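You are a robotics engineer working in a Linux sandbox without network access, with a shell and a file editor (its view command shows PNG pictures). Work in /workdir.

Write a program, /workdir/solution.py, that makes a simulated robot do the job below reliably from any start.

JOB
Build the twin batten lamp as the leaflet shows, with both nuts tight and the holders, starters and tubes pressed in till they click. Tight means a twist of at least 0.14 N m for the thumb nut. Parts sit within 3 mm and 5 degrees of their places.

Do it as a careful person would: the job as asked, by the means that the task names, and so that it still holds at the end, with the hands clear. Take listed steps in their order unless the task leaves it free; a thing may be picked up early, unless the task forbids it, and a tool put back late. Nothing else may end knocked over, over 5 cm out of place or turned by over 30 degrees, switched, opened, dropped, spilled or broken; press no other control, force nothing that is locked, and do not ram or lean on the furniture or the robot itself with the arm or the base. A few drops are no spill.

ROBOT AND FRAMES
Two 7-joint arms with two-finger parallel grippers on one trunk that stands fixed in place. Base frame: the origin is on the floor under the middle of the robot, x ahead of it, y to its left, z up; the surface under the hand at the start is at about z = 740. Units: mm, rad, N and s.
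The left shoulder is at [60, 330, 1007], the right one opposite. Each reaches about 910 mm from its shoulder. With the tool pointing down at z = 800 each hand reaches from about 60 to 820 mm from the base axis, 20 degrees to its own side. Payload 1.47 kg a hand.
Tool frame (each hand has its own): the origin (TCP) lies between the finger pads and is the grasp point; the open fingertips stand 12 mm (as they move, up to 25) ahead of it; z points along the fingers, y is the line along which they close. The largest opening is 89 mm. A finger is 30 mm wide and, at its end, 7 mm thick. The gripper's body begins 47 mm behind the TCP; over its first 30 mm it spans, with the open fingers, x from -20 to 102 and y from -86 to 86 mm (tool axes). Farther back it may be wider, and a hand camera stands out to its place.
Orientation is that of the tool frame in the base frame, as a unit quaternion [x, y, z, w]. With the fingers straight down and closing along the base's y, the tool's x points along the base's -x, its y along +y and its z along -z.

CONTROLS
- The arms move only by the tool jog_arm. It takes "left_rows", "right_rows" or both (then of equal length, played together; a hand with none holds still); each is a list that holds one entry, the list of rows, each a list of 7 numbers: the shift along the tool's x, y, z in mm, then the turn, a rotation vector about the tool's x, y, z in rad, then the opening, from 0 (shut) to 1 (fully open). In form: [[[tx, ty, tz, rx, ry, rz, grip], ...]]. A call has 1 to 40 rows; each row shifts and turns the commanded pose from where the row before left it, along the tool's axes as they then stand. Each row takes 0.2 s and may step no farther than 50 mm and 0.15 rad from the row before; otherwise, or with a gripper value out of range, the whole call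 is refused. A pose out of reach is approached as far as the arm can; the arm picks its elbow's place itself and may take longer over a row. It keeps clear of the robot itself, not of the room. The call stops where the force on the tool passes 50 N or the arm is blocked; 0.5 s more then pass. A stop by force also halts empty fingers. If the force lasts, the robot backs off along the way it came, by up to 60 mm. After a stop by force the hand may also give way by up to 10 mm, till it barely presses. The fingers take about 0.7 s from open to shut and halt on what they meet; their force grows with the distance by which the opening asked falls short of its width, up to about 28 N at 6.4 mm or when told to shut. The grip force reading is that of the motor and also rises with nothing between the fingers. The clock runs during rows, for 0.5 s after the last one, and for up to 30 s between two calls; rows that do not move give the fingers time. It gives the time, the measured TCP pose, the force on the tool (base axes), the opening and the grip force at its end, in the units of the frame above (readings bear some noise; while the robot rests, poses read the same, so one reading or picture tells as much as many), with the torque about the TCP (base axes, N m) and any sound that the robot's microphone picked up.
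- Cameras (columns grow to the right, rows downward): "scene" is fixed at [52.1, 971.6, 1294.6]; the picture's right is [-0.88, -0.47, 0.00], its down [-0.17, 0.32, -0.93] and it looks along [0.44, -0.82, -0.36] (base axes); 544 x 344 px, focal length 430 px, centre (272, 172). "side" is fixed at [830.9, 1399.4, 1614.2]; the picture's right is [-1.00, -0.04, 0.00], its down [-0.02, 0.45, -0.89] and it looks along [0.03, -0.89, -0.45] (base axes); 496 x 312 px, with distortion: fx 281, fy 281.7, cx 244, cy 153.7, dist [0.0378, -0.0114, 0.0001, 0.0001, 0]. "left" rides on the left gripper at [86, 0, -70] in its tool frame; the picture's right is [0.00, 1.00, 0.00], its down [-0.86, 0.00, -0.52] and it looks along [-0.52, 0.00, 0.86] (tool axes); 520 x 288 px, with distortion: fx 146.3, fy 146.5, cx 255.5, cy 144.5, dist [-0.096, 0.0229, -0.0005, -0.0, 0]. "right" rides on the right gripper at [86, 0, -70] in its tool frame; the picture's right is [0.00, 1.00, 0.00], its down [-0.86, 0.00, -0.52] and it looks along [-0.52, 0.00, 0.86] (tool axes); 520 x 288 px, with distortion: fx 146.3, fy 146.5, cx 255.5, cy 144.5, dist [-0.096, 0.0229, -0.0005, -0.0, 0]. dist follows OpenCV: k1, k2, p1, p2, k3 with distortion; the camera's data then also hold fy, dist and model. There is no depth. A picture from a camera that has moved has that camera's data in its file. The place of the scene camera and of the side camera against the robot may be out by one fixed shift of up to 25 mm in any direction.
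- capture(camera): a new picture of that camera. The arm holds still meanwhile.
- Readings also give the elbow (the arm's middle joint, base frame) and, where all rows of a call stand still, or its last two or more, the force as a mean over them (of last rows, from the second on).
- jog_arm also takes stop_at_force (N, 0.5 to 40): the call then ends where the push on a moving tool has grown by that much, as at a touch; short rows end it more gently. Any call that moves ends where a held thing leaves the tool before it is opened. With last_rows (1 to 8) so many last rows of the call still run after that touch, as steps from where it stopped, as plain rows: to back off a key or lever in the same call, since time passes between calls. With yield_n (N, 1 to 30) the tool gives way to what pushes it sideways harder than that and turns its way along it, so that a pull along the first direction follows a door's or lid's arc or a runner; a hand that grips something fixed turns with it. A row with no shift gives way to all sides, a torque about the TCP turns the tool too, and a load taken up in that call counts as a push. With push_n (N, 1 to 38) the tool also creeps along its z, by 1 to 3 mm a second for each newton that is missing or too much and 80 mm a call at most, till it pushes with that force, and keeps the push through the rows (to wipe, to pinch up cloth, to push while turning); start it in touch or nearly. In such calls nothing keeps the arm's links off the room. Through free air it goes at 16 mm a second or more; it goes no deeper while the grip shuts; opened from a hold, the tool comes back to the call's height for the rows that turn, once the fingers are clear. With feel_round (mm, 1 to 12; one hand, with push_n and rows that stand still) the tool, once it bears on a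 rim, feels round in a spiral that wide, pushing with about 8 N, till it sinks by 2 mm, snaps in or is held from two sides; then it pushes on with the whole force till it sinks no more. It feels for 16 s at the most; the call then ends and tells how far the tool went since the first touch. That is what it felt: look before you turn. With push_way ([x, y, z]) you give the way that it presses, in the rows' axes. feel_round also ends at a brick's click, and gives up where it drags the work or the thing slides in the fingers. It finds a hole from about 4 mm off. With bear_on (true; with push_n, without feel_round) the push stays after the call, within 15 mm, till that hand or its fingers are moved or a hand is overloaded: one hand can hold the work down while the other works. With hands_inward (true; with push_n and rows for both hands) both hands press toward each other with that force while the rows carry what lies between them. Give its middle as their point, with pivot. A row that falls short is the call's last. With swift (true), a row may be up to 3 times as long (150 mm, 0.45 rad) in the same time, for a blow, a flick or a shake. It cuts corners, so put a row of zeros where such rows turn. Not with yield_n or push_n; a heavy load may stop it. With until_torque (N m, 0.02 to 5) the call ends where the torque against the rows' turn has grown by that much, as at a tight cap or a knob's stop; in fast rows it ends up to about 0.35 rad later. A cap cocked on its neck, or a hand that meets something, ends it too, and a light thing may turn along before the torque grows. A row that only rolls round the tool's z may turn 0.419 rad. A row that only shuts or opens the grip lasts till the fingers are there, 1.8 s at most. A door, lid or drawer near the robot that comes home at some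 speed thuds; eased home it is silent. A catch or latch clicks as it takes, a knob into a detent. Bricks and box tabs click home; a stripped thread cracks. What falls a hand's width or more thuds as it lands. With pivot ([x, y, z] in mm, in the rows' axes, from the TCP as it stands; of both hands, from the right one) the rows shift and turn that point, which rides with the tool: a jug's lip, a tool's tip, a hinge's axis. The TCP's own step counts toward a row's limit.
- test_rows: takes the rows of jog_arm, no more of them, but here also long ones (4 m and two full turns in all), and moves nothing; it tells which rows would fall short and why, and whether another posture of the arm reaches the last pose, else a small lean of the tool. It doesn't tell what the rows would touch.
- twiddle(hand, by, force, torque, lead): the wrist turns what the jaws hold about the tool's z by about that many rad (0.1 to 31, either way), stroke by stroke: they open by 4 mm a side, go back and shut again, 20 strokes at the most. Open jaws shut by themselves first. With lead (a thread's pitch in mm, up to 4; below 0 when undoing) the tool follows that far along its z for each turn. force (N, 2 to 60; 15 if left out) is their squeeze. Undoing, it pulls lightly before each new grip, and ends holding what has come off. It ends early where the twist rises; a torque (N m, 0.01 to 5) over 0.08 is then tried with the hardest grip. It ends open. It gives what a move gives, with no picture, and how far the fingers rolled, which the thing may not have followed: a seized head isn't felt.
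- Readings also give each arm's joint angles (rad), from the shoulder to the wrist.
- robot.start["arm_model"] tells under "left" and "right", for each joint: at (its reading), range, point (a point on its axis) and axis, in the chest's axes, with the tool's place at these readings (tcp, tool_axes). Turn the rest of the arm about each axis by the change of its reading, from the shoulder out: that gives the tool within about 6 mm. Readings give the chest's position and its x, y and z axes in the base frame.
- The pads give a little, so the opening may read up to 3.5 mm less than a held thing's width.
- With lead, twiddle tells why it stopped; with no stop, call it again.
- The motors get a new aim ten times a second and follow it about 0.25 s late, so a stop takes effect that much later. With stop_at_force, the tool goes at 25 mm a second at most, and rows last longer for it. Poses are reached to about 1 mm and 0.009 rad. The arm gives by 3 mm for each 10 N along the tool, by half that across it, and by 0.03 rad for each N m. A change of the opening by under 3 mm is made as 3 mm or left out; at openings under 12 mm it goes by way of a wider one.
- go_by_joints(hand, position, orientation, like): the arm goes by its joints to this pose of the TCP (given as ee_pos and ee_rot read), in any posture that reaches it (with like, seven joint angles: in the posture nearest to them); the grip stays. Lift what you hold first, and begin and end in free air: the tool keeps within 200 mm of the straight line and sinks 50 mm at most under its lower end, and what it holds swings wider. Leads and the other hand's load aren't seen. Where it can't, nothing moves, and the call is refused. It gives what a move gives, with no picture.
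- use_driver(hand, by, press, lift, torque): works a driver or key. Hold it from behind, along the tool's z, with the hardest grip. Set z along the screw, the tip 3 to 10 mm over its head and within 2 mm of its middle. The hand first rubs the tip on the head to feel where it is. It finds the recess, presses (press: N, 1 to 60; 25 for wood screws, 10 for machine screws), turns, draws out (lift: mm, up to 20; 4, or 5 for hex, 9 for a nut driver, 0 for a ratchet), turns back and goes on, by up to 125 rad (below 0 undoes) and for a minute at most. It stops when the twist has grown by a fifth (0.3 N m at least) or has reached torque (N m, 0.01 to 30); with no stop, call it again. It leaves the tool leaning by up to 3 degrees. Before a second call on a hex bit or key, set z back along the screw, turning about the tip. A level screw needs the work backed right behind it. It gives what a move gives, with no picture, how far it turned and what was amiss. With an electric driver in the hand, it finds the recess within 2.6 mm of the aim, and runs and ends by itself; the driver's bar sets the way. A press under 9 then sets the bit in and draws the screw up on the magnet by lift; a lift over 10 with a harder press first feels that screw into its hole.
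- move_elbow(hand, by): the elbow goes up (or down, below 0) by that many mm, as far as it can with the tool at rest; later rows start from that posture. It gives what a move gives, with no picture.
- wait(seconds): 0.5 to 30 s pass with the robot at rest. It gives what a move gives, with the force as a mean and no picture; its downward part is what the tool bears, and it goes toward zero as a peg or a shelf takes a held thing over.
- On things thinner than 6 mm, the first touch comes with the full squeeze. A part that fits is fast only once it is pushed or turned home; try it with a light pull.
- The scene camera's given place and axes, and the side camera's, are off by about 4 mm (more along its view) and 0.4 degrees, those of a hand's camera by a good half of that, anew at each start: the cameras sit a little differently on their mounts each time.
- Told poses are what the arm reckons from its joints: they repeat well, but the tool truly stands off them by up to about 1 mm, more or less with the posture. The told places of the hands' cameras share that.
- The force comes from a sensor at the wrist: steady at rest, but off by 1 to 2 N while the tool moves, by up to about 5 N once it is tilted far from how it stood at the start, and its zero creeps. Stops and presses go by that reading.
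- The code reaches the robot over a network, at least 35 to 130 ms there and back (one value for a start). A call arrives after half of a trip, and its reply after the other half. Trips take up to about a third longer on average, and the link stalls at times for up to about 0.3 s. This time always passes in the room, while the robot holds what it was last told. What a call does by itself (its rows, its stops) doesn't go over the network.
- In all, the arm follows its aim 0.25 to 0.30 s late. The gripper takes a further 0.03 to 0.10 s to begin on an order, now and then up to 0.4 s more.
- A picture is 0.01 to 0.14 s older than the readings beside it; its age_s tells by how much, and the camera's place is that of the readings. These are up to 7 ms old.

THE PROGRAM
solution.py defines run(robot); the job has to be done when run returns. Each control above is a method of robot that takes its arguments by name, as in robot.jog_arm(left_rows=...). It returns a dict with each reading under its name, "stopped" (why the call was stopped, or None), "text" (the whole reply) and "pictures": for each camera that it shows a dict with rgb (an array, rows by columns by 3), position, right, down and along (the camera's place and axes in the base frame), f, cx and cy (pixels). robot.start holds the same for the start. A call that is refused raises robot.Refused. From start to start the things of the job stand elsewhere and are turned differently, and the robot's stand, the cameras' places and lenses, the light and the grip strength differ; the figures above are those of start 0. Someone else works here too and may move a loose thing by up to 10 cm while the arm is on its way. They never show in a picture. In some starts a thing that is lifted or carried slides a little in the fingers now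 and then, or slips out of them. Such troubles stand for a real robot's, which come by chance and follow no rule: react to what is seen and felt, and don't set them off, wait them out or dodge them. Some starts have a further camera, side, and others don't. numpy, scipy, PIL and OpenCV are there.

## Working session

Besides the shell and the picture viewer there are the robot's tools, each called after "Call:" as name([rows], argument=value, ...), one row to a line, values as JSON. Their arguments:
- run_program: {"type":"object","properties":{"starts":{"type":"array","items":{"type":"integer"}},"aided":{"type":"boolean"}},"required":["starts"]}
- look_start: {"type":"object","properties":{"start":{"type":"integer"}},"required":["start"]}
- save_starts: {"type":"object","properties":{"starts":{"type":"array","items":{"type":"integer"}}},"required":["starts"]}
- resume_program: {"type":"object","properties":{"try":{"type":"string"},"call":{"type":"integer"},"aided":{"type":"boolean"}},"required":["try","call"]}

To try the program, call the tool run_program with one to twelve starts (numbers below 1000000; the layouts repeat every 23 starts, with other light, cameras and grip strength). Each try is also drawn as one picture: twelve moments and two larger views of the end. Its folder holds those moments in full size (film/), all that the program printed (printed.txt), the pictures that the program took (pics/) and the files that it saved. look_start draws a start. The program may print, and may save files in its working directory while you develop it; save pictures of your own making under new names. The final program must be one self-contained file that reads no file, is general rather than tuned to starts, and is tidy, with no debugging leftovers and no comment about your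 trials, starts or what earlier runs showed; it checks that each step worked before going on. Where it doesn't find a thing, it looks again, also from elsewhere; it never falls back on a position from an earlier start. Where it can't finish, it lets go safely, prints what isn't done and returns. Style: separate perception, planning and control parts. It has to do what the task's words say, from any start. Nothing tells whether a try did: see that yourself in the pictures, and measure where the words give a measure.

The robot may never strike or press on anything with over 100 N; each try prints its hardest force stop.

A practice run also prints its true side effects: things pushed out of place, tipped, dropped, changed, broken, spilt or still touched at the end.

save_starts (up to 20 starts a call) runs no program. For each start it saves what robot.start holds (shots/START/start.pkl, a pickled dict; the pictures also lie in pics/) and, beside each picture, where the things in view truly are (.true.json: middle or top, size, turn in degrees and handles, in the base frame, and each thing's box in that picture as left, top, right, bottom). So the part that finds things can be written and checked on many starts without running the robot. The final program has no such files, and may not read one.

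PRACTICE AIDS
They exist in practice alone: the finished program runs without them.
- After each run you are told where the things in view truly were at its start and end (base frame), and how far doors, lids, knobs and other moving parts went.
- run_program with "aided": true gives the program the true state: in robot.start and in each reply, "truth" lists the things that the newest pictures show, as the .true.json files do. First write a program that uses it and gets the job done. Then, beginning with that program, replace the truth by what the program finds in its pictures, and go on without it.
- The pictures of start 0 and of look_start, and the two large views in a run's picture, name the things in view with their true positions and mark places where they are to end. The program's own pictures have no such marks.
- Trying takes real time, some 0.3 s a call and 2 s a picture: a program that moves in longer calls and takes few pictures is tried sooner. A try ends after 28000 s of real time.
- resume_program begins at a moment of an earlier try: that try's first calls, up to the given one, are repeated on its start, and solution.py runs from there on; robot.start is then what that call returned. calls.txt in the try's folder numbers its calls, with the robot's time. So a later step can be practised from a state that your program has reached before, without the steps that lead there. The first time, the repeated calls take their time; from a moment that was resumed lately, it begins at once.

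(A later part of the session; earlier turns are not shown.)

```bash
cd /workdir && cat src/a_geometry.py src/b_shapes.py src/c_kit.py
```

```text
import itertools
from dataclasses import dataclass, field, replace

import cv2
import numpy as np
from scipy import ndimage
from scipy.spatial import ConvexHull
from scipy.spatial.transform import Rotation

# ======================================================================================
# Geometry (mm and rad; a pose is a 4 x 4 matrix)
# ======================================================================================

X, Y, Z = np.eye(3)
HANDS = ("left", "right")
SIDE = {"left": 1.0, "right": -1.0}
OTHER = {"left": "right", "right": "left"}
rad = np.radians


def unit(v):
    v = np.asarray(v, float)
    return v / np.maximum(np.linalg.norm(v, axis=-1, keepdims=True), 1e-12)


def dot(a, b):
    return np.sum(a * b, axis=-1)


def turn(axis, angle):
    """Rotation matrix about a unit axis; an array of angles gives a stack of matrices."""
    k = np.array([[0, -axis[2], axis[1]], [axis[2], 0, -axis[0]], [-axis[1], axis[0], 0]])
    angle = np.asarray(angle, float)[..., None, None]
    return np.eye(3) + np.sin(angle) * k + (1 - np.cos(angle)) * (k @ k)


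def angle_about(axis, a, b):
    """The angle that turns a to b about an axis."""
    return np.arctan2(dot(np.cross(a, b), axis), dot(a, b) - dot(a, axis) * dot(b, axis))


def angle_between(a, b):
    return np.arccos(np.clip(dot(unit(a), unit(b)), -1, 1))


def axes_from(z, y):
    """Axes with the given z, and with y as near to the given one as it can be."""
    z = unit(z)
    y = unit(y - z * dot(z, y)[..., None])
    return np.stack([np.cross(y, z), y, z], axis=-1)


def pose(position=(0, 0, 0), axes=None):
    out = np.eye(4)
    out[:3, 3] = position
    if axes is not None:
        out[:3, :3] = axes
    return out


def inverse(t):
    return pose(-t[:3, :3].T @ t[:3, 3], t[:3, :3].T)


def apply(t, points):
    return np.asarray(points, float) @ t[:3, :3].T + t[:3, 3]


def shifted(t, by):
    return pose(t[:3, 3] + by, t[:3, :3])


def twist(six):
    """The pose given by a shift and a rotation vector."""
    return pose(six[:3], Rotation.from_rotvec(six[3:]).as_matrix())


def untwist(t):
    return np.r_[t[:3, 3], Rotation.from_matrix(t[:3, :3]).as_rotvec()]


def gap_between(a, b):
    """Distance and angle between two poses."""
    six = untwist(inverse(a) @ b)
    return np.linalg.norm(six[:3]), np.linalg.norm(six[3:])


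def pointing_down(yaw, lean=0.0):
    """Tool axes with the camera toward the heading yaw; lean > 0 lowers the camera."""
    return turn(Z, yaw) @ turn(Y, lean) @ np.diag([1.0, -1.0, -1.0])


class Solid:
    """A convex body; tone names the colour channel in which it stands out."""

    def __init__(self, corners, tone="pale"):
        self.corners, self.tone = np.asarray(corners, float), tone
        self.hull = ConvexHull(self.corners)
        self.planes = np.unique(self.hull.equations.round(6), axis=0)

    def edge_points(self, spacing):
        """Points along the edges, each with its tangent and the normals of both faces."""
        hull, out = self.hull, []
        for i, neighbours in enumerate(hull.neighbors):
            for k, j in enumerate(neighbours):
                first, second = hull.equations[[i, j], :3]
                if j > i and first @ second < 0.9999:
                    a, b = self.corners[np.delete(hull.simplices[i], k)]
                    count = max(1, round(np.linalg.norm(b - a) / spacing))
                    out += [(a + (b - a) * (n + 0.5) / count, unit(b - a), first, second)
                            for n in range(count)]
        return np.array(out)

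    def entry(self, eye, points):
        """Where the rays from the eye enter it (1 is at the points); inf if they miss."""
        rate = (points - eye) @ self.planes[:, :3].T + 1e-12
        at = -(self.planes[:, :3] @ eye + self.planes[:, 3]) / rate
        enter = np.where(rate < 0, at, 0).max(axis=1)
        leave = np.where(rate > 0, at, np.inf).min(axis=1)
        return np.where(enter < leave, enter, np.inf)


class Mark:
    """A convex patch or hole in a level face, darker or lighter than that face."""

    def __init__(self, corners, dark=True, tone="pale"):
        self.corners, self.dark, self.tone = np.asarray(corners, float), dark, tone

    def edge_points(self, spacing):
        out = []
        for a, b in zip(self.corners, np.roll(self.corners, -1, axis=0)):
            count = max(1, round(np.linalg.norm(b - a) / spacing))
            out += [(a + (b - a) * (n + 0.5) / count, unit(b - a), Z, Z) for n in range(count)]
        return np.array(out)


class Shape:
    """What a thing looks like: convex bodies and the marks on them.

    A faceted thing shows the outline of its lit faces, since its sides sink into the shade.
    """

    def __init__(self, solids, marks=(), spacing=1.5, faceted=False):
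        self.solids, self.marks, self.faceted = list(solids), list(marks), faceted
        self.corners = np.vstack([s.corners for s in self.solids])
        self.bulk = [s for s in self.solids if s.hull.volume > 500]    # all but the pins
        self.edges = [s.edge_points(spacing) for s in self.solids]
        self.rims = [m.edge_points(1.5) for m in self.marks]

    def outline(self, eye, light):
        """The edges seen from the eye: points, the way to their darker side, and tones."""
        out = []
        for solid, edges in zip(self.solids, self.edges):
            point, tangent, normals = edges[:, 0], edges[:, 1], edges[:, 2:]
            shows = dot(normals, (eye - point)[:, None]) > 0
            if self.faceted and solid.tone == "pale" and light is not None:
                shows &= normals @ light > 0.45
            rim = shows[:, 0] != shows[:, 1]
            beyond = normals[rim, shows[rim, 0].astype(int)]
            shown = normals[rim, shows[rim, 1].astype(int)]
            point, away = point[rim], unit(np.cross(tangent, eye - point))[rim]
            away *= np.sign(dot(away, beyond - shown * dot(beyond, shown)[:, None]))[:, None]
            others = [s for s in self.solids if s is not solid]
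            free = np.isinf(first_entry(others, eye, point + 0.7 * away))
            out.append((point[free], away[free], np.full(free.sum(), solid.tone)))
        for mark, edges in zip(self.marks, self.rims):
            point, away = edges[:, 0], unit(np.cross(edges[:, 1], eye - edges[:, 0]))
            inward = np.sign(dot(away, mark.corners.mean(axis=0) - point))
            away *= (inward if mark.dark else -inward)[:, None]
            free = (first_entry(self.solids, eye, point + 0.2 * Z) > 1) & (unit(eye - point)[:, 2] > 0.3)
            free &= mark.tone != "pale" or light is None or light[2] > 0.45
            out.append((point[free], away[free], np.full(free.sum(), mark.tone)))
        return [np.concatenate(column) for column in zip(*out)]


class Box:
    """An obstacle: the box between two corners that are given in the frame of a pose."""

    def __init__(self, place, low, high):
        self.half = np.subtract(high, low) / 2
        self.back = inverse(place @ pose(np.add(low, high) / 2))

    def distance(self, points):
        """Signed distance of each point from the box."""
        excess = np.abs(apply(self.back, points)) - self.half
        return np.linalg.norm(np.maximum(excess, 0), axis=-1) + np.minimum(excess.max(axis=-1), 0)


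def first_entry(solids, eye, points):
    return np.min([np.full(len(points), np.inf)] + [s.entry(eye, points) for s in solids], axis=0)


def rectangle(half_x, half_y, z, x=0.0, y=0.0):
    return np.array([(x + i * half_x, y + j * half_y, z)
                     for i, j in ((1, 1), (-1, 1), (-1, -1), (1, -1))])


def circle(radius, z, x=0.0, y=0.0):
    count = int(np.clip(4 * radius, 12, 36))
    angle = np.arange(count) * 2 * np.pi / count
    return np.c_[x + radius * np.cos(angle), y + radius * np.sin(angle), np.full(count, z)]


def block(half_x, half_y, low, high, tone="pale", x=0.0, y=0.0):
    return Solid(np.vstack([rectangle(half_x, half_y, z, x, y) for z in (low, high)]), tone)


def turned(profile, tone="pale", x=0.0, y=0.0):
    """A body of revolution about z from (radius, height) pairs."""
    return Solid(np.vstack([circle(radius, z, x, y) for radius, z in profile]), tone)


# ======================================================================================
# The kit and the hand. A part's frame has its z along the way in which it is fitted.
# The tray's frame lies in the middle of its top, with y along it and x toward the tubes.
# ======================================================================================

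SLOT_X, SLOT_Y, SOCKET_Y, STUD_Y = 46.0, 153.0, 112.0, 54.0
STUD_TOP, FLANGE_TOP = 12.0, 3.0
BOARD_TOP, TABLE_TOP = -14.0, -28.0
LEAFLET = pose((225, 0, TABLE_TOP), turn(Y, rad(33)))
OPEN = 88.7


def holder_shape():
    tenon = Solid(np.vstack([rectangle(7, 4, 0), rectangle(7, 4, -7), rectangle(5.6, 2.6, -9)]))
    side = ((3.8, 23), (3.8, 34), (6.4, 38), (12, 38), (12, 23))
    prongs = [Solid([(s * x, y, z) for y in (-7, 7) for x, z in side]) for s in (1, -1)]
    tops = [Mark(rectangle(2.8, 7, 38, x=s * 9.2), dark=False) for s in (1, -1)]
    contact = Mark(rectangle(3.7, 4.2, 24), dark=False, tone="brass")
    return Shape([block(12, 7, 0, 23.5), tenon] + prongs, tops + [contact], faceted=True)


def starter_shape():
    pins = [turned([(1.4, 0), (1.4, -6), (0.6, -8)], x=s * 6.35) for s in (1, -1)]
    top, line = Mark(circle(10, 34), dark=False), Mark(rectangle(8, 1.3, 34), tone="green")
    return Shape([turned([(10.5, 0), (10.5, 33), (9.5, 34)], "green")] + pins, [top, line])


def nut_shape():
    bore = Mark(circle(2.7, 38), tone="brass")
    return Shape([turned([(5.8, 0), (5.8, 26)], "brass"), turned([(10.8, 26), (10.8, 38)], "brass")], [bore])


def driver_shape():
    holes = [Mark(circle(3.2, FLANGE_TOP, y=s * STUD_Y)) for s in (1, -1)]
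    label = Mark(rectangle(15, 31, 26), dark=False)
    case = Solid(np.vstack([rectangle(17.7, 34, z) for z in (1, 25)] + [rectangle(16.7, 33, 26)]), "blue")
    return Shape([block(18, 64, 0, FLANGE_TOP), case], holes + [label], spacing=2.5, faceted=True)


def tube_shape():
    pieces = [turned([(8, -133), (8, 133)])]
    for s in (1, -1):
        pieces += [turned([(7.5, s * 133), (7.5, s * 145)]), turned([(3, s * 145), (3, s * 157)], "brass")]
    return Shape([Solid(p.corners[:, [0, 2, 1]], p.tone) for p in pieces], spacing=3)


def tray_shape():
    slots = [Mark(rectangle(7.4, 4.4, 0, i * SLOT_X, j * SLOT_Y)) for i in (1, -1) for j in (1, -1)]
    sockets = [Mark(circle(13.5, 0, y=j * SOCKET_Y)) for j in (1, -1)]
    return Shape([block(64, 172, BOARD_TOP, 0)], slots + sockets, spacing=5, faceted=True)


def tip_ahead(opening):
    """How far the fingertips stand ahead of the TCP; the fingers swing on 55 mm links."""
    return np.sqrt(55.0 ** 2 - ((opening - 18) / 2) ** 2) - 30.0


def hand_solids(opening):
    """The parts of the hand that its own camera sees, with a little to spare."""
    half, tip = opening / 2, tip_ahead(opening)
    out = [block(24, 60, -120, -40)]
    for s in (1, -1):
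        out += [block(17, 4.5, tip - 42, tip + 1.5, y=s * (half + 3.2)),
                block(11, 5, tip - 45, tip - 4, y=s * (half + 10)),
                Solid(np.vstack([rectangle(18, 9, tip - 37, y=s * (half + 11)),
                                 rectangle(18, 17, tip - 60, y=s * (half + 19)),
                                 rectangle(18, 20, -90, y=s * 30)]))]
    return out


def hand_balls(opening):
    """Centres and radii of balls that cover the hand behind its fingers, with a margin."""
    half, tip = opening / 2, tip_ahead(opening)
    balls = [(0, 0, -140, 50), (90, 0, -86, 30), (58, 0, -113, 20)]
    for s in (1, -1):
        balls += [(0, s * (half + 19), tip - 55, 18), (0, s * (half / 2 + 28), -62, 22),
                  (0, s * 22, -74, 34), (0, s * 18, -108, 45), (-38, s * 8, -104, 30)]
    balls = np.array(balls)
    return balls[:, :3], balls[:, 3]


def finger_points(opening):
    """Points on the surface of both fingers, which thicken from the tip backward."""
    half, tip, points = opening / 2, tip_ahead(opening), []
    for back in (0, 4, 8, 12, 17, 23, 30, 38):
        thick = np.interp(back, (0, 11, 58), (7, 14, 32))
        ring = [(x, thick) for x in np.linspace(-9, 9, 5)] + [(x, y) for x in (-15, 15) for y in (0, 7)]
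        ring += [(x, y) for x in np.linspace(-12, 12, 7) for y in (0, 3.5) if back == 0]
        points += [(x, s * (half + y), tip - back) for x, y in ring for s in (1, -1)]
    return np.array(points)


def patch(xs, ys, zs):
    """A grid of points that fills the given ranges."""
    lines = [np.linspace(a, b, int((b - a) / 2.5) + 1) for a, b in (xs, ys, zs)]
    return np.array(list(itertools.product(*lines)))


@dataclass(eq=False)
class Pinch:
    """A way to hold a part: the closing line, the width and the spots that the pads can meet."""
    axis: np.ndarray
    width: float
    spots: np.ndarray
    share: float    # of the spots that have to lie between the pads
    cost: float = 0.0


def end_pinch(side, skew):
    """Holds a holder from end to end, by its tenon and one prong, where its sides are barred."""
    axis = turn(Y, side * skew) @ Z
    ends = np.array([(-5.6, 0, -9), (12, 0, 38)] if skew else [(1, 0, -9), (8, 0, 38)]) * (side, 1, 1)
    width = (ends[1] - ends[0]) @ axis
    spots = np.vstack([end + patch((-2.5, 2.5), (-1.5, 1.5), (0, 0)) for end in ends])
    return Pinch(axis, width, spots, 1.0, 1.2 + 2 * skew)


@dataclass(eq=False)
class Kind:
    """A kind of part. It can rest with any of ups upward; the first is best for fitting it."""
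    name: str
    shape: Shape
    colour: str
    seats: list
    ups: list
    pinches: list
    spin: np.ndarray = None    # the axis of a round part

    @property
    def middle(self):
        return (self.shape.corners.min(axis=0) + self.shape.corners.max(axis=0)) / 2

    def resting(self, up, yaw, spot):
        """Its pose on a level surface, with its middle over the spot."""
        axes = turn(Z, yaw) @ axes_from(up, Z if abs(up[2]) < 0.9 else Y).T
        lowest = ((self.shape.corners - self.middle) @ axes[2]).min()
        return pose(spot - lowest * Z - axes @ self.middle, axes)


@dataclass(eq=False)
class Part:
    kind: Kind
    pose: np.ndarray
    seat: tuple = None
    fast: bool = False       # it has clicked home, or is tight
    checked: bool = False    # and has been seen in its seat after that

    @property
    def middle(self):
        return apply(self.pose, self.kind.middle)

    @property
    def cover(self):
        return self.kind.shape.solids, self.pose

    def boxes(self):
        return [Box(self.pose, s.corners.min(axis=0), s.corners.max(axis=0)) for s in self.kind.shape.solids]


TRAY = tray_shape()
DRIVER = Kind("lamp driver", driver_shape(), "blue", [(0, 0, 0)], [Z],
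              [Pinch(X, 36, patch((0, 0), (-14, 14), (8, 24)), 0.45)])
NUT = Kind("thumb nut", nut_shape(), "brass", [(0, s * STUD_Y, FLANGE_TOP) for s in (-1, 1)],
           [unit((0, 1, 0.18)), -Z, Z], [Pinch(X, 22, patch((0, 0), (-2.5, 2.5), (26, 37)), 0.8)], Z)
HOLDER = Kind("tube holder", holder_shape(), "cream",
              [(i * SLOT_X, j * SLOT_Y, 0) for j in (1, -1) for i in (1, -1)], [Y, X, -Z],
              [Pinch(X, 24, patch((0, 0), (-6, 6), (8, 36)), 0.28),
               Pinch(Y, 14, patch((-10, 10), (0, 0), (8, 36)), 0.28)]
              + [end_pinch(side, rad(skew)) for side in (1, -1) for skew in (0, 7, 14, 21, 28)])
STARTER = Kind("starter", starter_shape(), "green", [(0, s * SOCKET_Y, 0) for s in (1, -1)],
               [Y, -Z], [Pinch(X, 21, patch((0, 0), (-2.5, 2.5), (12, 32)), 0.5)], Z)
TUBE = Kind("light tube", tube_shape(), "cream", [(s * SLOT_X, 0, 27) for s in (1, -1)],
            [Z], [Pinch(X, 16, patch((0, 0), (y - 12, y + 12), (-2.5, 2.5)), 0.7) for y in (-50, 50)], Y)


@dataclass(eq=False)
class Scene:
    """What is known of the bench: the tray, the kit board round it, and the parts."""
    tray: np.ndarray
    board: np.ndarray    # the pose that the tray has in the middle of its cradle
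    loose: list = field(default_factory=list)
    fitted: list = field(default_factory=list)
    failed: list = field(default_factory=list)    # tool poses of the grasps that came to nothing

    def free_seats(self, kind):
        return [seat for seat in kind.seats if not any(p.kind is kind and p.seat == seat for p in self.fitted)]

    def things(self, without=None):
        """Boxes round the racks, tube stands, cradle, tray, studs, leaflet and parts."""
        on_board = [((-62, -386, -60), (-30, -214, -2)), ((10, -325, -60), (46, -235, -2)),
                    ((-72, -12, -60), (72, 12, -4)), ((-12, -180, -60), (12, 180, -4))]
        on_board += [((107, y - 6, -60), (191, y + 6, 2)) for y in (-90, 90)]
        on_board += [((x - 15, y - 15, -60), (x + 15, y + 15, -4)) for x in (-57, 57) for y in (-165, 165)]
        on_tray = [((-64, -172, -60), (64, 172, 0))]
        on_tray += [((-3, y - 3, 0), (3, y + 3, STUD_TOP)) for y in (-STUD_Y, STUD_Y)]
        return ([Box(self.board, *b) for b in on_board] + [Box(self.tray, *b) for b in on_tray]
                + [Box(self.board @ LEAFLET, (0, -280, 0), (150, 280, 325))]
                + [box for part in self.loose + self.fitted if part is not without for box in part.boxes()])

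    def boxes(self, without=None):
        """Everything that is in the way: the table, the board and the things on them."""
        return [Box(self.board, (-2000, -2000, -500), (2000, 2000, TABLE_TOP)),
                Box(self.board, (-110, -430, -60), (220, 430, BOARD_TOP))] + self.things(without)

    def ground(self, points):
        """The height of the table, board or tray under each point."""
        x, y, _ = np.moveaxis(apply(inverse(self.board), points), -1, 0)
        level = np.where((-110 < x) & (x < 220) & (np.abs(y) < 430), BOARD_TOP, TABLE_TOP)
        return self.board[2, 3] + np.where((np.abs(x) < 64) & (np.abs(y) < 172), 0, level)

    def covers(self, without=None):
        """The known things that can hide a part or be taken for one."""
        parts = [part.cover for part in self.loose + self.fitted if part is not without]
        return parts + [([block(66, 174, BOARD_TOP, 0)], self.tray),
                        ([block(5, 240, -10, 340)], self.board @ LEAFLET)]
```

```bash
cd /workdir && cat src/d1_vision.py src/d2_find.py
```

```text
# ======================================================================================
# Perception: pictures, and fitting known shapes to their edges
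# ======================================================================================

EDGE_BLOOM = 0.15   # px by which blur pushes an edge toward its darker side
CONTRASTS = np.float32([[0.2, 0.2, 0.2], [0.7, 0.7, -1.4]]).T    # from red, green and blue to lightness and warmth


def ramp(value, at_zero, at_one):
    return np.clip((value - at_zero) / (at_one - at_zero), 0, 1)


class Camera:
    """A hand camera: its place on the tool, its lens data and its colour cast."""

    def __init__(self, picture, tool):
        told = pose(picture["position"], axes_from(picture["along"], np.array(picture["down"])))
        self.mount = inverse(tool) @ told
        self.focal = np.array([picture["f"], picture.get("fy", picture["f"])])
        self.centre = np.array([picture["cx"], picture["cy"]]) - 0.5
        self.distortion = np.array(picture.get("dist", np.zeros(5)), float)
        self.white = np.ones(3)

    def pixels(self, points):
        """Picture places of points that are given in the camera's frame."""
        x, y = (points[:, :2] / np.maximum(points[:, 2:], 1.0)).T
        k1, k2, p1, p2, k3 = self.distortion
        r2 = np.minimum(x * x + y * y, 6.0)
        gain = 1 + r2 * (k1 + r2 * (k2 + r2 * k3)) + np.clip(2 * (p1 * y + p2 * x), -0.05, 0.05)
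        return np.c_[x * gain + p2 * r2, y * gain + p1 * r2] * self.focal + self.centre


class View:
    """One picture of a hand camera, with the tool's pose at that moment."""

    def __init__(self, rgb, camera, tool, opening):
        self.rgb, self.camera, self.tool, self.opening = np.float32(rgb), camera, tool, opening
        self.hand = hand_solids(opening)
        r, g, b = self.rgb.transpose(2, 0, 1)
        self.tones = {"pale": np.minimum(r, b), "green": g - (r + b) / 2,
                      "brass": (r + g) / 2 - b, "blue": b - (r + g) / 2}

    @property
    def eye(self):
        return self.tool @ self.camera.mount

    def pixels(self, points):
        return self.camera.pixels(apply(inverse(self.eye), points))

    def likeness(self, colour):
        """How much each pixel looks like that colour, from 0 to 1."""
        r, g, b = np.log(self.rgb / self.camera.white + 4).transpose(2, 0, 1)
        if colour == "green":
            return ramp(g - b, 0.17, 0.3) * ramp(g - r, 0.15, 0.35)
        if colour == "brass":
            return ramp(2 * g - r - b, 0.17, 0.3) * ramp(r - b, 0.25, 0.45)
        cream = ramp(r - b, 0.32, 0.2) * ramp(r - b, -0.18, -0.09) * ramp(g - r, 0.16, 0.06) * ramp(g, 3.9, 4.3)
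        return np.maximum(cream, ramp(b - g, -0.02, 0.08) * ramp(b, 3.7, 4.2)) if colour == "blue" else cream

    def shows(self, points, covers=()):
        """Which points are in the picture, and hidden by neither the hand nor the covers."""
        pixels = self.pixels(points)
        seen = ((pixels > 2) & (pixels < np.array(self.rgb.shape[1::-1]) - 3)).all(axis=1)
        for solids, place in [(self.hand, self.tool), *covers]:
            back = inverse(place)
            seen[seen] = first_entry(solids, apply(back, self.eye[:3, 3]), apply(back, points[seen])) > 1
        return seen


def sample(image, pixels):
    pixels = np.float32(pixels)
    return cv2.remap(image, pixels[..., 0], pixels[..., 1], cv2.INTER_CUBIC,
                     borderMode=cv2.BORDER_REPLICATE)


def find_edges(view, shape, place, reach, covers=(), any_contrast=False):
    """Matches the shape's outline with picture edges up to reach px away.

    A part stands out by its tone; against a ground of its own colour, any contrast has to do.
    Gives the model points, their matches, the outline's normals and the matches' weights.
    """
    points, away, tones = shape.outline(apply(inverse(place), view.eye[:3, 3]), None if any_contrast else place[2, :3])
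    seen = np.all([view.shows(apply(place, points + d * away), covers) for d in (-1, 1)], axis=0)
    points, away, tones = points[seen], away[seen], tones[seen]
    pixels = view.pixels(apply(place, points))
    sight = unit(points - apply(inverse(place), view.eye[:3, 3]))
    along = view.pixels(apply(place, points + 0.1 * np.cross(away, sight))) - pixels
    normals = unit(np.c_[along[:, 1], -along[:, 0]])
    normals *= np.sign(dot(normals, view.pixels(apply(place, points + 0.1 * away)) - pixels))[:, None]
    steps = np.arange(-reach - 1, reach + 1.01, 0.25)
    slope = np.zeros((len(points), len(steps)))
    for tone in set(tones):
        line = pixels[tones == tone, None] + normals[tones == tone, None] * steps[:, None]
        profiles = sample(view.rgb @ CONTRASTS if any_contrast else view.tones[tone], line)
        fall = -4 * ndimage.gaussian_filter1d(profiles, 2.4, axis=1, order=1, mode="nearest")
        slope[tones == tone] = np.linalg.norm(fall, axis=-1) if any_contrast else fall
    inner = slope[:, 1:-1]
    peaks = inner * ((inner >= slope[:, 2:]) & (inner > slope[:, :-2]))
    rows, best = np.arange(len(points)), np.argmax(peaks * np.exp(-0.5 * (steps[1:-1] / reach) ** 2), axis=1)
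    before, at, after = (slope[rows, best + k] for k in range(3))
    offset = steps[best + 1] + 0.125 * np.clip((before - after) / (before - 2 * at + after - 1e-9), -2, 2)
    offset -= EDGE_BLOOM * (tones == "pale") * (not any_contrast)
    return points, pixels + normals * offset[:, None], normals, np.clip((peaks[rows, best] - 2) / 8, 0, 1)


def solve(misfit, weights, x, spread, reach):
    """One robust Gauss-Newton step; x is drawn toward zero according to its spread."""
    residual = misfit(x)
    slopes = np.array([(misfit(x + 1e-4 * e) - residual) / 1e-4 for e in np.eye(len(x))]).T
    prior, step = np.diag(1 / np.square(spread)), np.zeros(len(x))
    for scale in (0.8, 0.6, 0.45, 0.35, 0.3):
        w = weights / (1 + ((residual + slopes @ step) / (scale * reach)) ** 2) ** 2
        step = -np.linalg.solve(slopes.T @ (w[:, None] * slopes) + prior, slopes.T @ (w * residual) + prior @ x)
    return x + step


def fit(shape, views, guess, spread, reaches=(6, 4, 3, 2, 2), covers=(), any_contrast=False, about=pose(), start=(0,) * 6):
    """Refines a pose; spread tells how far it may be out, in a frame (about) that rides on it.

    Gives the pose and the share of its outline that the pictures bear out.
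    """
    x = np.array(start, float)

    def place(x):
        return guess @ about @ twist(x) @ inverse(about)

    def misfit(x):
        at = place(x)
        return np.concatenate([dot(view.pixels(apply(at, points)) - found, normals)
                               for view, (points, found, normals, _) in zip(views, matches)])

    for reach in reaches:
        matches = [find_edges(view, shape, place(x), reach, covers, on_tray) for view in views]
        weights = np.concatenate([match[3] for match in matches])
        x = solve(misfit, weights, x, spread, reach)
    return place(x), np.sum(weights * np.exp(-(misfit(x) / 0.9) ** 2)) / max(len(weights), 20)


def calibrate(camera, views, tray):
    """Sets a camera's mount, lens and cast from several views of the tray; gives the tray's pose."""
    mount, focal, centre = camera.mount, camera.focal, camera.centre
    spread = [20, 20, 20, 1e-5, 1e-5, 0.2] + [2, 2, 2, 0.004, 0.004, 0.004] + [0.002, 0.4, 0.4]
    x = np.zeros(len(spread))

    def place(x):
        camera.mount = mount @ twist(x[6:12])
        camera.focal, camera.centre = focal * (1 + x[12]), centre + x[13:]
        return tray @ twist(x[:6])

    def misfit(x):
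        at = place(x)
        return np.concatenate([dot(view.pixels(apply(at, points)) - found, normals)
                               for view, (points, found, normals, _) in zip(views, matches)])

    for reach in (6, 4, 2, 2):
        matches = [find_edges(view, TRAY, place(x), reach) for view in views]
        x = solve(misfit, np.concatenate([match[3] for match in matches]), x, spread, reach)
    top = apply(place(x), patch((-50, 50), (-140, 140), (0, 0))[::7])
    white = np.median(np.vstack([sample(v.rgb, v.pixels(top)[None])[0, v.shows(top)] for v in views]), axis=0)
    camera.white = white / white.mean()
    return place(x)


# ======================================================================================
# Perception: finding the tray and the parts
# ======================================================================================


def level_grid(centre, half, cell):
    """A square grid of points at the centre's height; rows go along x, columns along y."""
    line = np.arange(-half, half + 1, cell)
    return centre + line[:, None, None] * X + line[None, :, None] * Y


def laid_flat(view, image, grid):
    """The image as it falls on a grid of points; zero where the camera does not see them."""
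    pixels = np.float32(view.pixels(grid.reshape(-1, 3)).reshape(*grid.shape[:2], 2))
    return cv2.remap(np.float32(image), pixels[..., 0], pixels[..., 1], cv2.INTER_LINEAR)


def find_tray(view, height):
    """The tray's pose and the share of its outline that is borne out: white, edged by the mat."""
    cell, grid = 4, level_grid(np.r_[view.eye[:2, 3], height], 560, 4)
    r, g, b = view.rgb.transpose(2, 0, 1) + 8
    white = (b > 0.8 * r) & (r > 0.82 * g) & (g > 0.55 * np.percentile(g, 95))
    white, mat = laid_flat(view, white, grid), laid_flat(view, (r < 0.85 * g) & ~white, grid)
    guesses = []
    for yaw in rad(np.arange(-88, 92, 4)):
        x, y, _ = np.abs(level_grid(np.zeros(3), 220, cell) @ turn(Z, yaw)).transpose(2, 0, 1)
        inside, ring = (x < 64) & (y < 172), (x < 100) & (y < 208) & ((x > 72) | (y > 180))
        score = sum(cv2.filter2D(image, -1, np.float32(mask / mask.sum()), borderType=cv2.BORDER_CONSTANT)
                    for image, mask in ((white, inside), (mat, ring)))
        guesses.append((score.max(), pose(grid[np.unravel_index(score.argmax(), score.shape)], turn(Z, yaw))))
    guesses.sort(key=lambda guess: -guess[0])
    fits = [fit(TRAY, [view], guess, (30, 30, 20, 1e-5, 1e-5, 0.2), (8, 6, 4, 3, 2)) for _, guess in guesses[:3]]
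    return max(fits, key=lambda result: result[1])



def colour_map(kind, views, grid, covers):
    """For each grid point, from -1 to 1, whether the views show the kind's colour there."""
    total, weights = np.zeros((2, *grid.shape[:2]), np.float32)
    coarse = grid[::2, ::2]
    for view in views:
        sight = (coarse - view.eye[:3, 3]).reshape(-1, 3)
        weight = ramp(-unit(sight)[:, 2], 0.45, 1.0) ** 4
        weight[weight > 0] *= view.shows(view.eye[:3, 3] + 2 * sight[weight > 0], covers)
        weight = cv2.resize(np.float32(weight.reshape(coarse.shape[:2])), grid.shape[1::-1])
        total += weight * (2 * laid_flat(view, view.likeness(kind.colour), grid) - 1)
        weights += weight
    return (total - 0.001) / (weights + 0.003)


def stencil(kind, place, cell):
    """Weights that are positive under a part and negative round it."""
    half = int((np.ptp(kind.shape.corners, axis=0).max() / 2 + 12) / cell)
    inside = np.zeros((2 * half + 1, 2 * half + 1), np.uint8)
    for solid in kind.shape.bulk:
        corners = np.int32(16 * (apply(place, solid.corners)[:, 1::-1] / cell + half))
        cv2.fillConvexPoly(inside, cv2.convexHull(corners), 1, shift=4)
    ring = (ndimage.distance_transform_edt(inside == 0) <= 5 / cell) & (inside == 0)
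    return np.float32(0.55 * inside / inside.sum() - 0.45 * ring / ring.sum())


def guess_poses(kind, ups, views, scene, centre, half, cell, covers):
    """Resting poses that the colours round the centre suggest, with their scores, best first."""
    grid = level_grid(centre, half, cell)
    grid[..., 2] = ndimage.uniform_filter(scene.ground(grid), int(30 / cell))
    colours = colour_map(kind, views, grid + 12 * Z, covers)
    guesses = []
    for up, yaw in itertools.product(ups, rad(np.arange(0, 180, 3) if kind is TUBE else np.arange(0, 360, 15))):
        score = cv2.filter2D(colours, -1, stencil(kind, kind.resting(up, yaw, np.zeros(3)), cell))
        peaks = (score >= cv2.dilate(score, np.ones((9, 9)))) & (score > 0.2)
        for at in sorted(zip(*np.nonzero(peaks)), key=lambda at: -score[at])[:10]:
            guesses.append((score[at], kind.resting(up, yaw, grid[at])))
    return sorted(guesses, key=lambda guess: -guess[0])


def distinct(kind, guesses, distance, angle):
    """Drops each guess that lies that near to a better one."""
    kept = []
    for score, place in guesses:
        middle = apply(place, kind.middle)
        if not any(np.linalg.norm(middle - apply(other, kind.middle)) < distance
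                   and gap_between(place, other)[1] <= angle for _, other in kept):
            kept.append((score, place))
    return kept


def spot_parts(kind, views, scene):
    """Places on the bench where a part of this kind may lie, the likeliest first."""
    guesses = guess_poses(kind, kind.ups[:1], views, scene, scene.board[:3, 3], 600, 3, scene.covers())
    return [(score, Part(kind, place)) for score, place in distinct(kind, guesses, 22, np.pi)]


def colour_share(kind, views, place):
    """The share of a part that shows in its colour."""
    points = apply(place, np.vstack([(s.corners + s.corners.mean(axis=0)) / 2 for s in kind.shape.bulk]))
    shares = [sample(np.float32(view.likeness(kind.colour)), view.pixels(points)[None])[0, view.shows(points)]
              for view in views]
    return np.sum(np.concatenate(shares)) / max(sum(map(len, shares)), 1)


def spun(kind, place):
    """The poses that a part's outline hardly tells apart: only its pins show how a starter is spun."""
    spins = np.arange(6) * np.pi / 6 if kind is STARTER else [0.0]
    return [place @ pose(axes=turn(Z, spin)) for spin in spins]


def grounded(kind, place, eye, scene):
    """Slides a part along the line of sight onto the level surface on which it nearly lies."""
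    corners = apply(place, kind.shape.corners)
    ground = scene.ground(corners)
    gap = np.min(corners[:, 2] - ground)
    if np.ptp(ground) > 0 or abs(gap) > 4.5:
        return place
    sight = apply(place, kind.middle) - eye
    return shifted(place, -0.8 * gap * sight / sight[2])


def locate(kind, views, scene, near, without=None, within=30):
    """The pose of the part that the views show near a point, and how well they bear it out."""
    covers, middle = scene.covers(without), pose(kind.middle)

    def refined(guess):
        place, _ = fit(kind.shape, views, guess, (6, 6, 6, 0.1, 0.1, 0.1), (6, 4, 3), covers, about=middle)
        return fit(kind.shape, views, place, (4, 4, 4, 0.2, 0.2, 0.2), (3, 3, 2, 2), covers, about=middle)

    size = np.ptp(kind.shape.corners, axis=0).max()
    guesses = guess_poses(kind, kind.ups, views, scene, near, within + size / 2 + 10, 1.5, covers)
    guesses = [g for g in guesses if np.linalg.norm((apply(g[1], kind.middle) - near)[:2]) < within]
    fits = [refined(guess) for _, guess in distinct(kind, guesses[:150], 6, 0.5)[:12]]
    fits = [(place, score) for place, score in fits if colour_share(kind, views, place) > 0.5]
    place, score = max(fits, key=lambda result: result[1], default=(None, 0.0))
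    if kind is STARTER and fits:
        reverse = place @ pose((0, 0, 34), turn(Y, np.pi))
        place, score = max(map(refined, spun(kind, place) + spun(kind, reverse)), key=lambda result: result[1])
    return (grounded(kind, place, views[0].eye[:3, 3], scene) if fits else None), score


def gauge(kind, view, hold):
    """The tool's pose in the frame of the part that it holds over the tray, and how well that is seen."""
    guess = view.tool @ inverse(hold)
    pads = pose(apply(hold, 18 * Z), axes_from(guess[2, :3], hold[:3, 1]))
    spread = (2, 0.5, 0.6, 0.012, 0.02, 1.0 if kind is STARTER else 0.04)
    spins = np.arange(-6, 6) * np.pi / 12 if kind is STARTER else [0]
    fits = []
    for (slide, tilt), spin in itertools.product(((0, 0), (-5, 0), (5, 0), (0, -0.2), (0, 0.2)), spins):
        spinner = pose(axes=turn(Z, spin))
        place, score = fit(kind.shape, [view], guess @ spinner, spread, (3, 3, 2, 2), any_contrast=True,
                           about=inverse(spinner) @ pads, start=(slide, 0, 0, 0, tilt, 0))
        fits.append((score - 0.012 * np.linalg.norm((place - guess)[:3, 3]), place))
    score, place = max(fits, key=lambda result: result[0])
    return inverse(place) @ view.tool, score


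def glimpse(part, view, scene):
    """A loose part's pose as the hand sees it on coming at it, and how well the view bears that out."""
    level = pose(part.kind.middle, part.pose[:3, :3].T)
    for any_contrast in (False, True):
        place, score = fit(part.kind.shape, [view], part.pose, (1.5, 1.5, 0.2, 0.01, 0.01, 0.03), (4, 3, 2),
                           scene.covers(part), any_contrast, level)
        if score > 0.45:
            break
    return place, score
```

```bash
cd /workdir && cat src/e_kinematics.py src/f_paths.py src/g_transfers.py
```

```text
# ======================================================================================
# Planning: arm kinematics
# ======================================================================================


class Kinematics:
    """One arm, from the robot's own model: a ball shoulder, an elbow and an offset wrist."""

    def __init__(self, model, chest):
        self.range = np.array(model["range"], float)
        self.points = apply(chest, model["point"])
        self.axes = unit(np.array(model["axis"]) @ chest[:3, :3].T)
        tool_axes = np.array(model["tool_axes"], float)
        self.tool = chest @ pose(model["tcp"], axes_from(tool_axes[2], tool_axes[1]))
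        links = self.links(-np.array(model["at"]))
        self.points = np.array([apply(t, p) for t, p in zip(links, self.points)])
        self.axes = np.array([t[:3, :3] @ a for t, a in zip(links, self.axes)])
        self.tool = links[6] @ self.tool
        self.shoulder, self.elbow, self.wrist = self.points[[0, 3, 4]]

    def links(self, joints):
        """How each link is displaced at these joint angles (one set, or a stack)."""
        total, out = np.eye(4), []
        for i in range(7):
            step = np.zeros(joints.shape[:-1] + (4, 4))
            step[..., :3, :3] = turn(self.axes[i], joints[..., i])
            step[..., :3, 3] = self.points[i] - step[..., :3, :3] @ self.points[i]
            step[..., 3, 3] = 1
            total = total @ step
            out.append(total)
        return out

    def forward(self, joints):
        return self.links(joints)[6] @ self.tool

    def balls(self, joints):
        """Centres and radii of balls that cover the arm from the elbow to the flange."""
        links = self.links(joints)
        bend = self.wrist + self.axes[4] * dot(self.elbow - self.wrist, self.axes[4])
        flange = self.points[6]
        knuckle = flange + self.axes[6] * dot(self.wrist - flange, self.axes[6])
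        cover = [(2, self.elbow, 90), (3, bend, 80), (3, (2 * bend + self.wrist) / 3, 60),
                 (3, (bend + 2 * self.wrist) / 3, 65), (3, self.wrist, 70),
                 (5, knuckle, 55), (5, (knuckle + flange) / 2, 45)]
        centres = [links[i][..., :3, :3] @ p + links[i][..., :3, 3] for i, p, _ in cover]
        return np.stack(centres, axis=-2), np.array([r for _, _, r in cover], float)

    def postures(self, target, margin=0.12):
        """All joint sets, finely sampled, that put the tool at the target."""
        a, moved = self.axes, target @ inverse(self.tool)
        q7 = np.tile(np.arange(self.range[6, 0] + margin, self.range[6, 1] - margin, 0.025), 2)
        branch = np.repeat([1.0, -1.0], len(q7) // 2)
        back = turn(a[6], -q7)
        reach = apply(moved, back @ (self.wrist - self.points[6]) + self.points[6]) - self.shoulder
        axis6 = back @ a[5] @ moved[:3, :3].T
        upper, fore = self.elbow - self.shoulder, self.wrist - self.elbow
        bend = (dot(reach, reach) - upper @ upper - fore @ fore) / (
            2 * np.linalg.norm(upper) * np.linalg.norm(fore))
        q4 = angle_about(a[3], fore, upper) + np.arccos(np.clip(bend, -1, 1))
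        elbow = turn(a[3], q4)
        line0, axis5_0, line = unit(upper + elbow @ fore), elbow @ a[4], unit(reach)
        along, skew = dot(axis5_0, line0), dot(axis6, line)
        swivel = -along * skew / np.sqrt(np.maximum((1 - along ** 2) * (1 - skew ** 2), 1e-12))
        ok = (np.abs(bend) < 0.975) & (np.abs(swivel) < 1)
        q4, q7, branch, elbow, line0, axis5_0, line, axis6, swivel = (
            v[ok] for v in (q4, q7, branch, elbow, line0, axis5_0, line, axis6, swivel))
        frame = axes_from(line, axis6)
        across = (swivel[:, None] * frame[..., 1]
                  + (branch * np.sqrt(1 - swivel ** 2))[:, None] * frame[..., 0])
        ball = axes_from(line, across) @ axes_from(line0, axis5_0).transpose(0, 2, 1)
        axis3, axis5 = ball @ a[2], ball @ elbow @ a[4]
        q2 = -angle_between(axis3, a[2])
        q1 = angle_about(a[0], turn(a[1], q2) @ a[2], axis3)
        q3 = angle_about(axis3, turn(a[0], q1) @ a[1], ball @ a[1])
        q5 = angle_about(axis5, ball @ elbow @ a[5], axis6)
        q6 = angle_about(axis6, axis5 * np.sign(a[4] @ a[6]), moved[:3, :3] @ a[6])
        joints = np.stack([q1, q2, q3, q4, q5, q6, q7], axis=-1)
        flipped = joints * [1, -1, 1, 1, 1, 1, 1] - np.sign(joints) * [np.pi, 0, np.pi, 0, 0, 0, 0]
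        joints = np.vstack([joints, flipped])
        inside = (joints > self.range[:, 0] + margin) & (joints < self.range[:, 1] - margin)
        return joints[inside.all(axis=1)]

    def nudged(self, joints, by):
        """Joint angles nearby that shift the tool by about that much."""
        here = inverse(self.forward(joints))
        scale = np.array([1, 1, 1, 200, 200, 200])
        slopes = np.array([untwist(here @ t) * scale for t in self.forward(joints + 1e-3 * np.eye(7))]).T / 1e-3
        wish = np.r_[here[:3, :3] @ by, 0, 0, 0]
        step = slopes.T @ np.linalg.solve(slopes @ slopes.T + 900 * np.eye(6), wish)
        return np.clip(joints + step, self.range[:, 0] + 0.1, self.range[:, 1] - 0.1)


# ======================================================================================
# Planning: clearance, postures and paths
# ======================================================================================


def clearance(poses, points, radii, boxes, enough=30.0):
    """For each pose, the least gap between balls that ride on it and the boxes."""
    centre = (points.min(axis=0) + points.max(axis=0)) / 2
    bound = np.max(np.linalg.norm(points - centre, axis=1) + radii)
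    centres = poses[:, :3, :3] @ centre + poses[:, :3, 3]
    gaps = np.full(len(poses), enough)
    for box in boxes:
        near = box.distance(centres) - bound < gaps
        if near.any():
            placed = points @ poses[near, :3, :3].transpose(0, 2, 1) + poses[near, None, :3, 3]
            gaps[near] = np.minimum(gaps[near], (box.distance(placed) - radii).min(axis=1))
    return gaps


def arm_clearance(model, joints, boxes):
    centres, radii = model.balls(joints)
    return np.min([(box.distance(centres) - radii).min(axis=-1) for box in boxes], axis=0)


def best_posture(model, target, boxes, near, pull=0.3):
    """The most comfortable clear posture for a tool pose, and its cost; None, inf if none."""
    joints = model.postures(target, 0.2)
    joints = joints[(np.abs(joints[:, 0]) < 2.2) & (np.abs(joints[:, 2]) < 2.4)]
    if not len(joints):
        return None, np.inf
    centres, radii = model.balls(joints)
    hand, hand_radii = hand_balls(60.0)
    own = np.linalg.norm(centres[:, :4, None] - apply(target, hand), axis=-1) - radii[:4, None] - hand_radii
    room = arm_clearance(model, joints, boxes)
    slack = np.minimum(joints - model.range[:, 0], model.range[:, 1] - joints)
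    cost = (8 * np.sum(np.maximum(0.6 - slack, 0) ** 2, axis=1) + 6 * np.maximum(1.3 - joints[:, 3], 0) ** 2
            + np.maximum(model.shoulder[2] + 170 - centres[:, 0, 2], 0) / 150
            + np.maximum(80 - room, 0) / 40 + 0.08 * joints[:, 4] ** 2
            + pull * np.linalg.norm((joints - near) * [1, 1, 1, 1, 0.7, 0.7, 0.5], axis=1))
    cost[(room < 25) | (own.min(axis=(1, 2)) < 0)] = np.inf
    best = np.argmin(cost)
    return (joints[best] if np.isfinite(cost[best]) else None), cost[best]


def reaches(arm, target, boxes):
    return best_posture(arm.model, target, boxes, arm.joints)[0] is not None


def plan_path(model, start, end, boxes, load, depth=5):
    """Joint way points after start up to end, or None. load: balls that ride on the tool."""
    joints = np.linspace(start, end, int(np.abs(end - start).max() / 0.03) + 3)
    tools = model.forward(joints)
    gaps = np.minimum(clearance(tools, *load, boxes), arm_clearance(model, joints, boxes))
    from_ends = np.abs(joints[:, None] - joints[[0, -1]]).max(axis=2)
    lack = np.minimum(16, (gaps[[0, -1]] - 2 + 30 * from_ends).min(axis=1)) - gaps
    tips = tools[:, :3, 3]
    swing = np.linalg.norm(tips - np.linspace(tips[0], tips[-1], len(tips)), axis=1)
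    if lack.max() > 0:
        via = model.nudged(joints[np.argmax(lack)], (Z - 0.4 * X) * min(lack.max() + 25, 120))
    elif swing.max() > 130 or tips[:, 2].min() < tips[[0, -1], 2].min() - 35:
        via = joints[len(joints) // 2]
    else:
        return [end]
    first = depth and plan_path(model, start, via, boxes, load, depth - 1)
    second = first and plan_path(model, via, end, boxes, load, depth - 1)
    return first + second if second else None


def plan_look(arm, point, height, boxes, yaws, lean=-0.2):
    """A tool pose with the camera that high over the point, or as near to there as the arm gets."""
    inward = unit((arm.model.shoulder - point) * [1, 1, 0]) + 0.25 * Z
    for back in (0, 30, 60, 100, 150, 220):
        options = []
        for yaw in yaws:
            axes = pointing_down(yaw, lean)
            target = pose(point + height * Z + back * inward - axes @ arm.camera.mount[:3, 3], axes)
            if clearance(target[None], *hand_balls(OPEN), boxes)[0] > 25:
                options.append((best_posture(arm.model, target, boxes, arm.joints)[1], target))
        cost, target = min(options, key=lambda option: option[0], default=(np.inf, None))
        if np.isfinite(cost):
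            return target
    return None


# ======================================================================================
# Planning: how to take a part and where to put it
# ======================================================================================

APPROACH = 45.0   # from how far the fingers come at a part
RELEASE = 9.0     # by how much they open to let go


@dataclass(eq=False)
class Grasp:
    hold: np.ndarray    # the tool's pose in the part's frame
    width: float
    opening: float
    cost: float


@dataclass(eq=False)
class Transfer:
    arm: object
    part: Part
    grasp: Grasp
    goal: np.ndarray    # the part's pose in the tray's frame
    seat: tuple         # None if the part is only laid down anew
    cost: float


def hand_room(tools, opening, boxes):
    """For each tool pose, the least gap between the hand and the boxes."""
    return np.minimum(clearance(tools, finger_points(opening), 0.0, boxes, 9.0),
                      clearance(tools, *hand_balls(opening), boxes, 6.0) + 3.0)


def grasp_axes(part, pinch):
    """Tool axes, in the part's frame, that come from above with a fairly level closing line."""
    up, spin = part.pose[2, :3], part.kind.spin
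    lines = [pinch.axis, -pinch.axis]
    if spin is not None:
        lines = turn(spin, rad(np.arange(0, 360, 15))) @ unit(np.cross(spin, up) + 1e-6 * pinch.axis)
    leans = np.arange(-20, 21, 10) if part.kind is TUBE or pinch.width > 30 else np.arange(-54, 55, 6)
    return np.reshape([axes_from(turn(line, lean) @ (line * (line @ up) - up), line)
                       for line in lines if abs(line @ up) < 0.62 for lean in rad(leans)], (-1, 3, 3))


def failures_near(tools, failed):
    """For each tool pose, how many grasps much like it have failed."""
    return sum((np.linalg.norm(tools[:, :3, 3] - tool[:3, 3], axis=1) < 20)
               & (np.sum(tools[:, :3, :3] * tool[:3, :3], axis=(1, 2)) > 2.95) for tool in failed)


def plan_grasps(part, pinches, scene, least_room):
    """The ways in which the fingers get round a part where it lies."""
    boxes, grasps = scene.boxes(without=part), []
    steps = np.array(list(itertools.product(np.arange(-12, 13, 4), [0], [-3, -1, 0.5, 2, 3.5, 5, 7, 10])))
    for pinch in pinches:
        centre, axes = pinch.spots.mean(axis=0), grasp_axes(part, pinch)
        spots = ((pinch.spots - centre) @ axes)[:, None] - steps[:, None]
        share = np.mean((np.abs(spots[..., 0]) < 14.5) & (spots[..., 2] < 0), axis=-1)
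        way, step = np.nonzero(share >= pinch.share)
        holds = np.tile(np.eye(4), (len(way), 1, 1))
        holds[:, :3, :3] = axes[way]
        holds[:, :3, 3] = centre + dot(axes[way], (steps[step] - tip_ahead(pinch.width) * Z)[:, None])
        tools = part.pose @ holds
        room, failures = hand_room(tools, pinch.width, boxes), failures_near(tools, scene.failed)
        wanted = (room >= least_room) & (failures < 2)
        wanted &= clearance(tools, *hand_balls(pinch.width), part.boxes(), 1.0) > 0
        cost = (2.5 * (1 - share[way, step]) + 0.015 * np.abs(steps[step, 0]) + 0.15 * np.maximum(3.5 - room, 0)
                + np.abs(tools[:, 2, 1]) + 1 + tools[:, 2, 2] + pinch.cost + 0.3 * failures)
        found = []
        for play, penalty in ((9, 0.0), (5.5, 0.3), (3, 0.9)):
            fits, opening = wanted.copy(), pinch.width + 2 * play
            for back in (0, 15, APPROACH):
                fits[fits] = hand_room(tools[fits] @ pose(-back * Z), opening, boxes) >= least_room
            found += [(way[i], cost[i] + penalty, i, opening) for i in np.flatnonzero(fits)]
            wanted &= ~fits
        for _, group in itertools.groupby(sorted(found), key=lambda entry: entry[0]):
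            grasps += [Grasp(holds[i], pinch.width, opening, total) for _, total, i, opening in list(group)[:4]]
    return grasps


def seat_goals(kind, seats):
    """All poses in which a part sits rightly in one of the seats."""
    yaws = np.arange(0, 360, 15 if kind is NUT else 180)
    spins = np.arange(0, 360, 15) if kind is TUBE else [0]
    return [(seat, pose(seat, turn(Z, rad(yaw)) @ turn(Y, rad(spin))))
            for seat in seats for yaw in yaws for spin in spins]


def plan_transfer(arms, part, grasps, goals, scene):
    """The best way to take a part to one of the goals without letting go of it, or None."""
    boxes, options, postures = scene.boxes(without=part), [], {}

    def posture_cost(arm, tool, back):
        key = (arm.name, *np.round(tool[:3, 3] / 10), *np.round(tool[:3, 1:3].ravel() * 15))
        if key not in postures:
            postures[key] = best_posture(arm.model, tool, boxes, arm.joints, pull=0)[1]
            if np.isfinite(postures[key]) and not reaches(arm, shifted(tool, back), boxes):
                postures[key] = np.inf
        return postures[key]

    for width in {grasp.width for grasp in grasps}:
        group = [grasp for grasp in grasps if grasp.width == width]
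        holds = np.array([grasp.hold for grasp in group])
        for seat, goal in goals:
            tools = scene.tray @ goal @ holds
            tilt = np.arccos(np.clip(-tools[:, 2, 2], -1, 1))
            usable = (tilt < rad(78)) & (np.abs(tools[:, 2, 1]) < 0.4)
            cost = 0.5 * tilt ** 2
            if seat and part.kind not in (DRIVER, TUBE):    # the camera has to look down on the seat
                usable &= tools[:, 2, 0] > 0
                cost = 3 * (tilt - rad(63)) ** 2
            room = np.zeros(len(tools))
            room[usable] = hand_room(tools[usable], width + RELEASE, boxes)
            cost += 0.08 * (9 - room)
            options += [(group[i].cost + cost[i], group[i], seat, goal, tools[i])
                        for i in np.flatnonzero(room > (2.5 if seat else 1.0))]
    best = None
    for cost, grasp, seat, goal, tool in sorted(options, key=lambda option: option[0]):
        if best and (cost >= best.cost or len(postures) > 250):
            break
        taken = part.pose @ grasp.hold
        for arm in arms:
            total = cost + posture_cost(arm, taken, -APPROACH * taken[:3, 2])
            if total < (best.cost if best else np.inf):
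                total += posture_cost(arm, tool, APPROACH * Z)
            if total < (best.cost if best else np.inf):
                best = Transfer(arm, part, grasp, goal, seat, total)
    return best


def plan_fitting(arms, part, seats, scene, least_room=1.5):
    """How to take a part straight to one of the seats, or None."""
    pinches = [pinch for pinch in part.kind.pinches if pinch.axis[2] == 0]
    grasps = plan_grasps(part, pinches, scene, least_room)
    return plan_transfer(arms, part, grasps, seat_goals(part.kind, seats), scene)


def free_spots(part, scene):
    """Level spots with room round them where a part can be laid down, the handiest first."""
    spots = apply(scene.board, list(itertools.product((-250, -190, -40, 30, 100, 160), range(-360, 361, 60), [0])))
    spots[:, 2] = scene.ground(spots)
    radius = min(np.ptp(part.kind.shape.corners, axis=0).max() / 2, 70)
    level = np.all(scene.ground(spots[:, None] + circle(radius + 30, 0)) == spots[:, 2:], axis=1)
    room = np.min([box.distance(spots) for box in scene.things(without=part)], axis=0) - radius
    cost = (0.3 * np.abs(spots[:, 1] - scene.tray[1, 3]) + 0.2 * np.linalg.norm(spots - part.middle, axis=1)
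            + 0.6 * np.abs(spots[:, 0] - 480) + 4 * np.maximum(70 - room, 0))
    usable = level & (room > 35)
    return spots[usable][np.argsort(cost[usable])]


def lying_goals(part, spot, yaws, scene):
    """Poses in which a part lies at the spot, if possible with the side up that is up now."""
    kind, up = part.kind, part.pose[2, :3]
    axis = Z if kind.spin is None else kind.spin
    first = 0.0 if kind.spin is None else angle_about(axis, kind.ups[0], up)
    sides = turn(axis, first + np.arange(1 if kind is DRIVER else 4) * np.pi / 2) @ kind.ups[0]
    return [(None, inverse(scene.tray) @ kind.resting(side, yaw, spot))
            for side in [side for side in sides if side @ up > 0.7] or sides for yaw in yaws]


def plan_relaying(arms, part, seats, scene, least_room=1.5):
    """How to lay a part down so that it can be taken to one of the seats from there, or None."""
    grasps = plan_grasps(part, part.kind.pinches, scene, least_room)
    rest = replace(scene, loose=[other for other in scene.loose if other is not part])
    options = []
    for spot in free_spots(part, scene)[:8] if grasps else []:
        for yaw in rad(np.arange(0, 360, 45)):
            there = plan_transfer(arms, part, grasps, lying_goals(part, spot, [yaw], scene), scene)
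            onward = there and plan_fitting(arms, Part(part.kind, scene.tray @ there.goal), seats, rest)
            if onward:
                options.append((there.cost + 2 * onward.cost, there))
        if options:
            return min(options, key=lambda option: option[0])[1]
    return None


def plan_next(arms, parts, scene):
    """The next transfer for one of these parts: straight to a seat if that can be done."""
    seats = scene.free_seats(parts[0].kind)
    for least_room, planner in itertools.product((1.5, 0.4), (plan_fitting, plan_relaying)):
        options = list(filter(None, (planner(arms, part, seats, scene, least_room) for part in parts)))
        if options:
            return min(options, key=lambda transfer: transfer.cost)
    return None


def plan_from_above(arms, point, opening, boxes, roll_room=0.0):
    """The arm and the upright tool pose that put the fingertips at a point; None if there is none."""
    options = []
    for arm, yaw in itertools.product(arms, rad(np.arange(0, 360, 15))):
        tool = pose(point + tip_ahead(opening) * Z, pointing_down(yaw))
        joints, cost = best_posture(arm.model, tool, boxes, arm.joints, pull=0.1)
        if joints is not None and clearance(tool[None], *hand_balls(opening), boxes)[0] > 3:
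            options.append((cost + roll_room * abs(joints[6] - arm.model.range[6].mean()), arm, tool))
    return min(options, key=lambda option: option[0])[1:] if options else None


def plan_probe(misses, play):
    """Where a seat most likely is, given the spots at which a part with that much play has missed it."""
    spots = np.array(list(itertools.product(np.arange(-4, 4.1, 0.2), np.arange(-4, 4.1, 0.2), [0])))
    odds = (1 + dot(spots, spots) / 2) ** -2
    for miss in misses:
        odds *= 1 - 0.9 * np.exp(-(np.linalg.norm(spots - miss, axis=1) / (1.6 * play)) ** 4)
    return spots[np.argmax(odds)]
```

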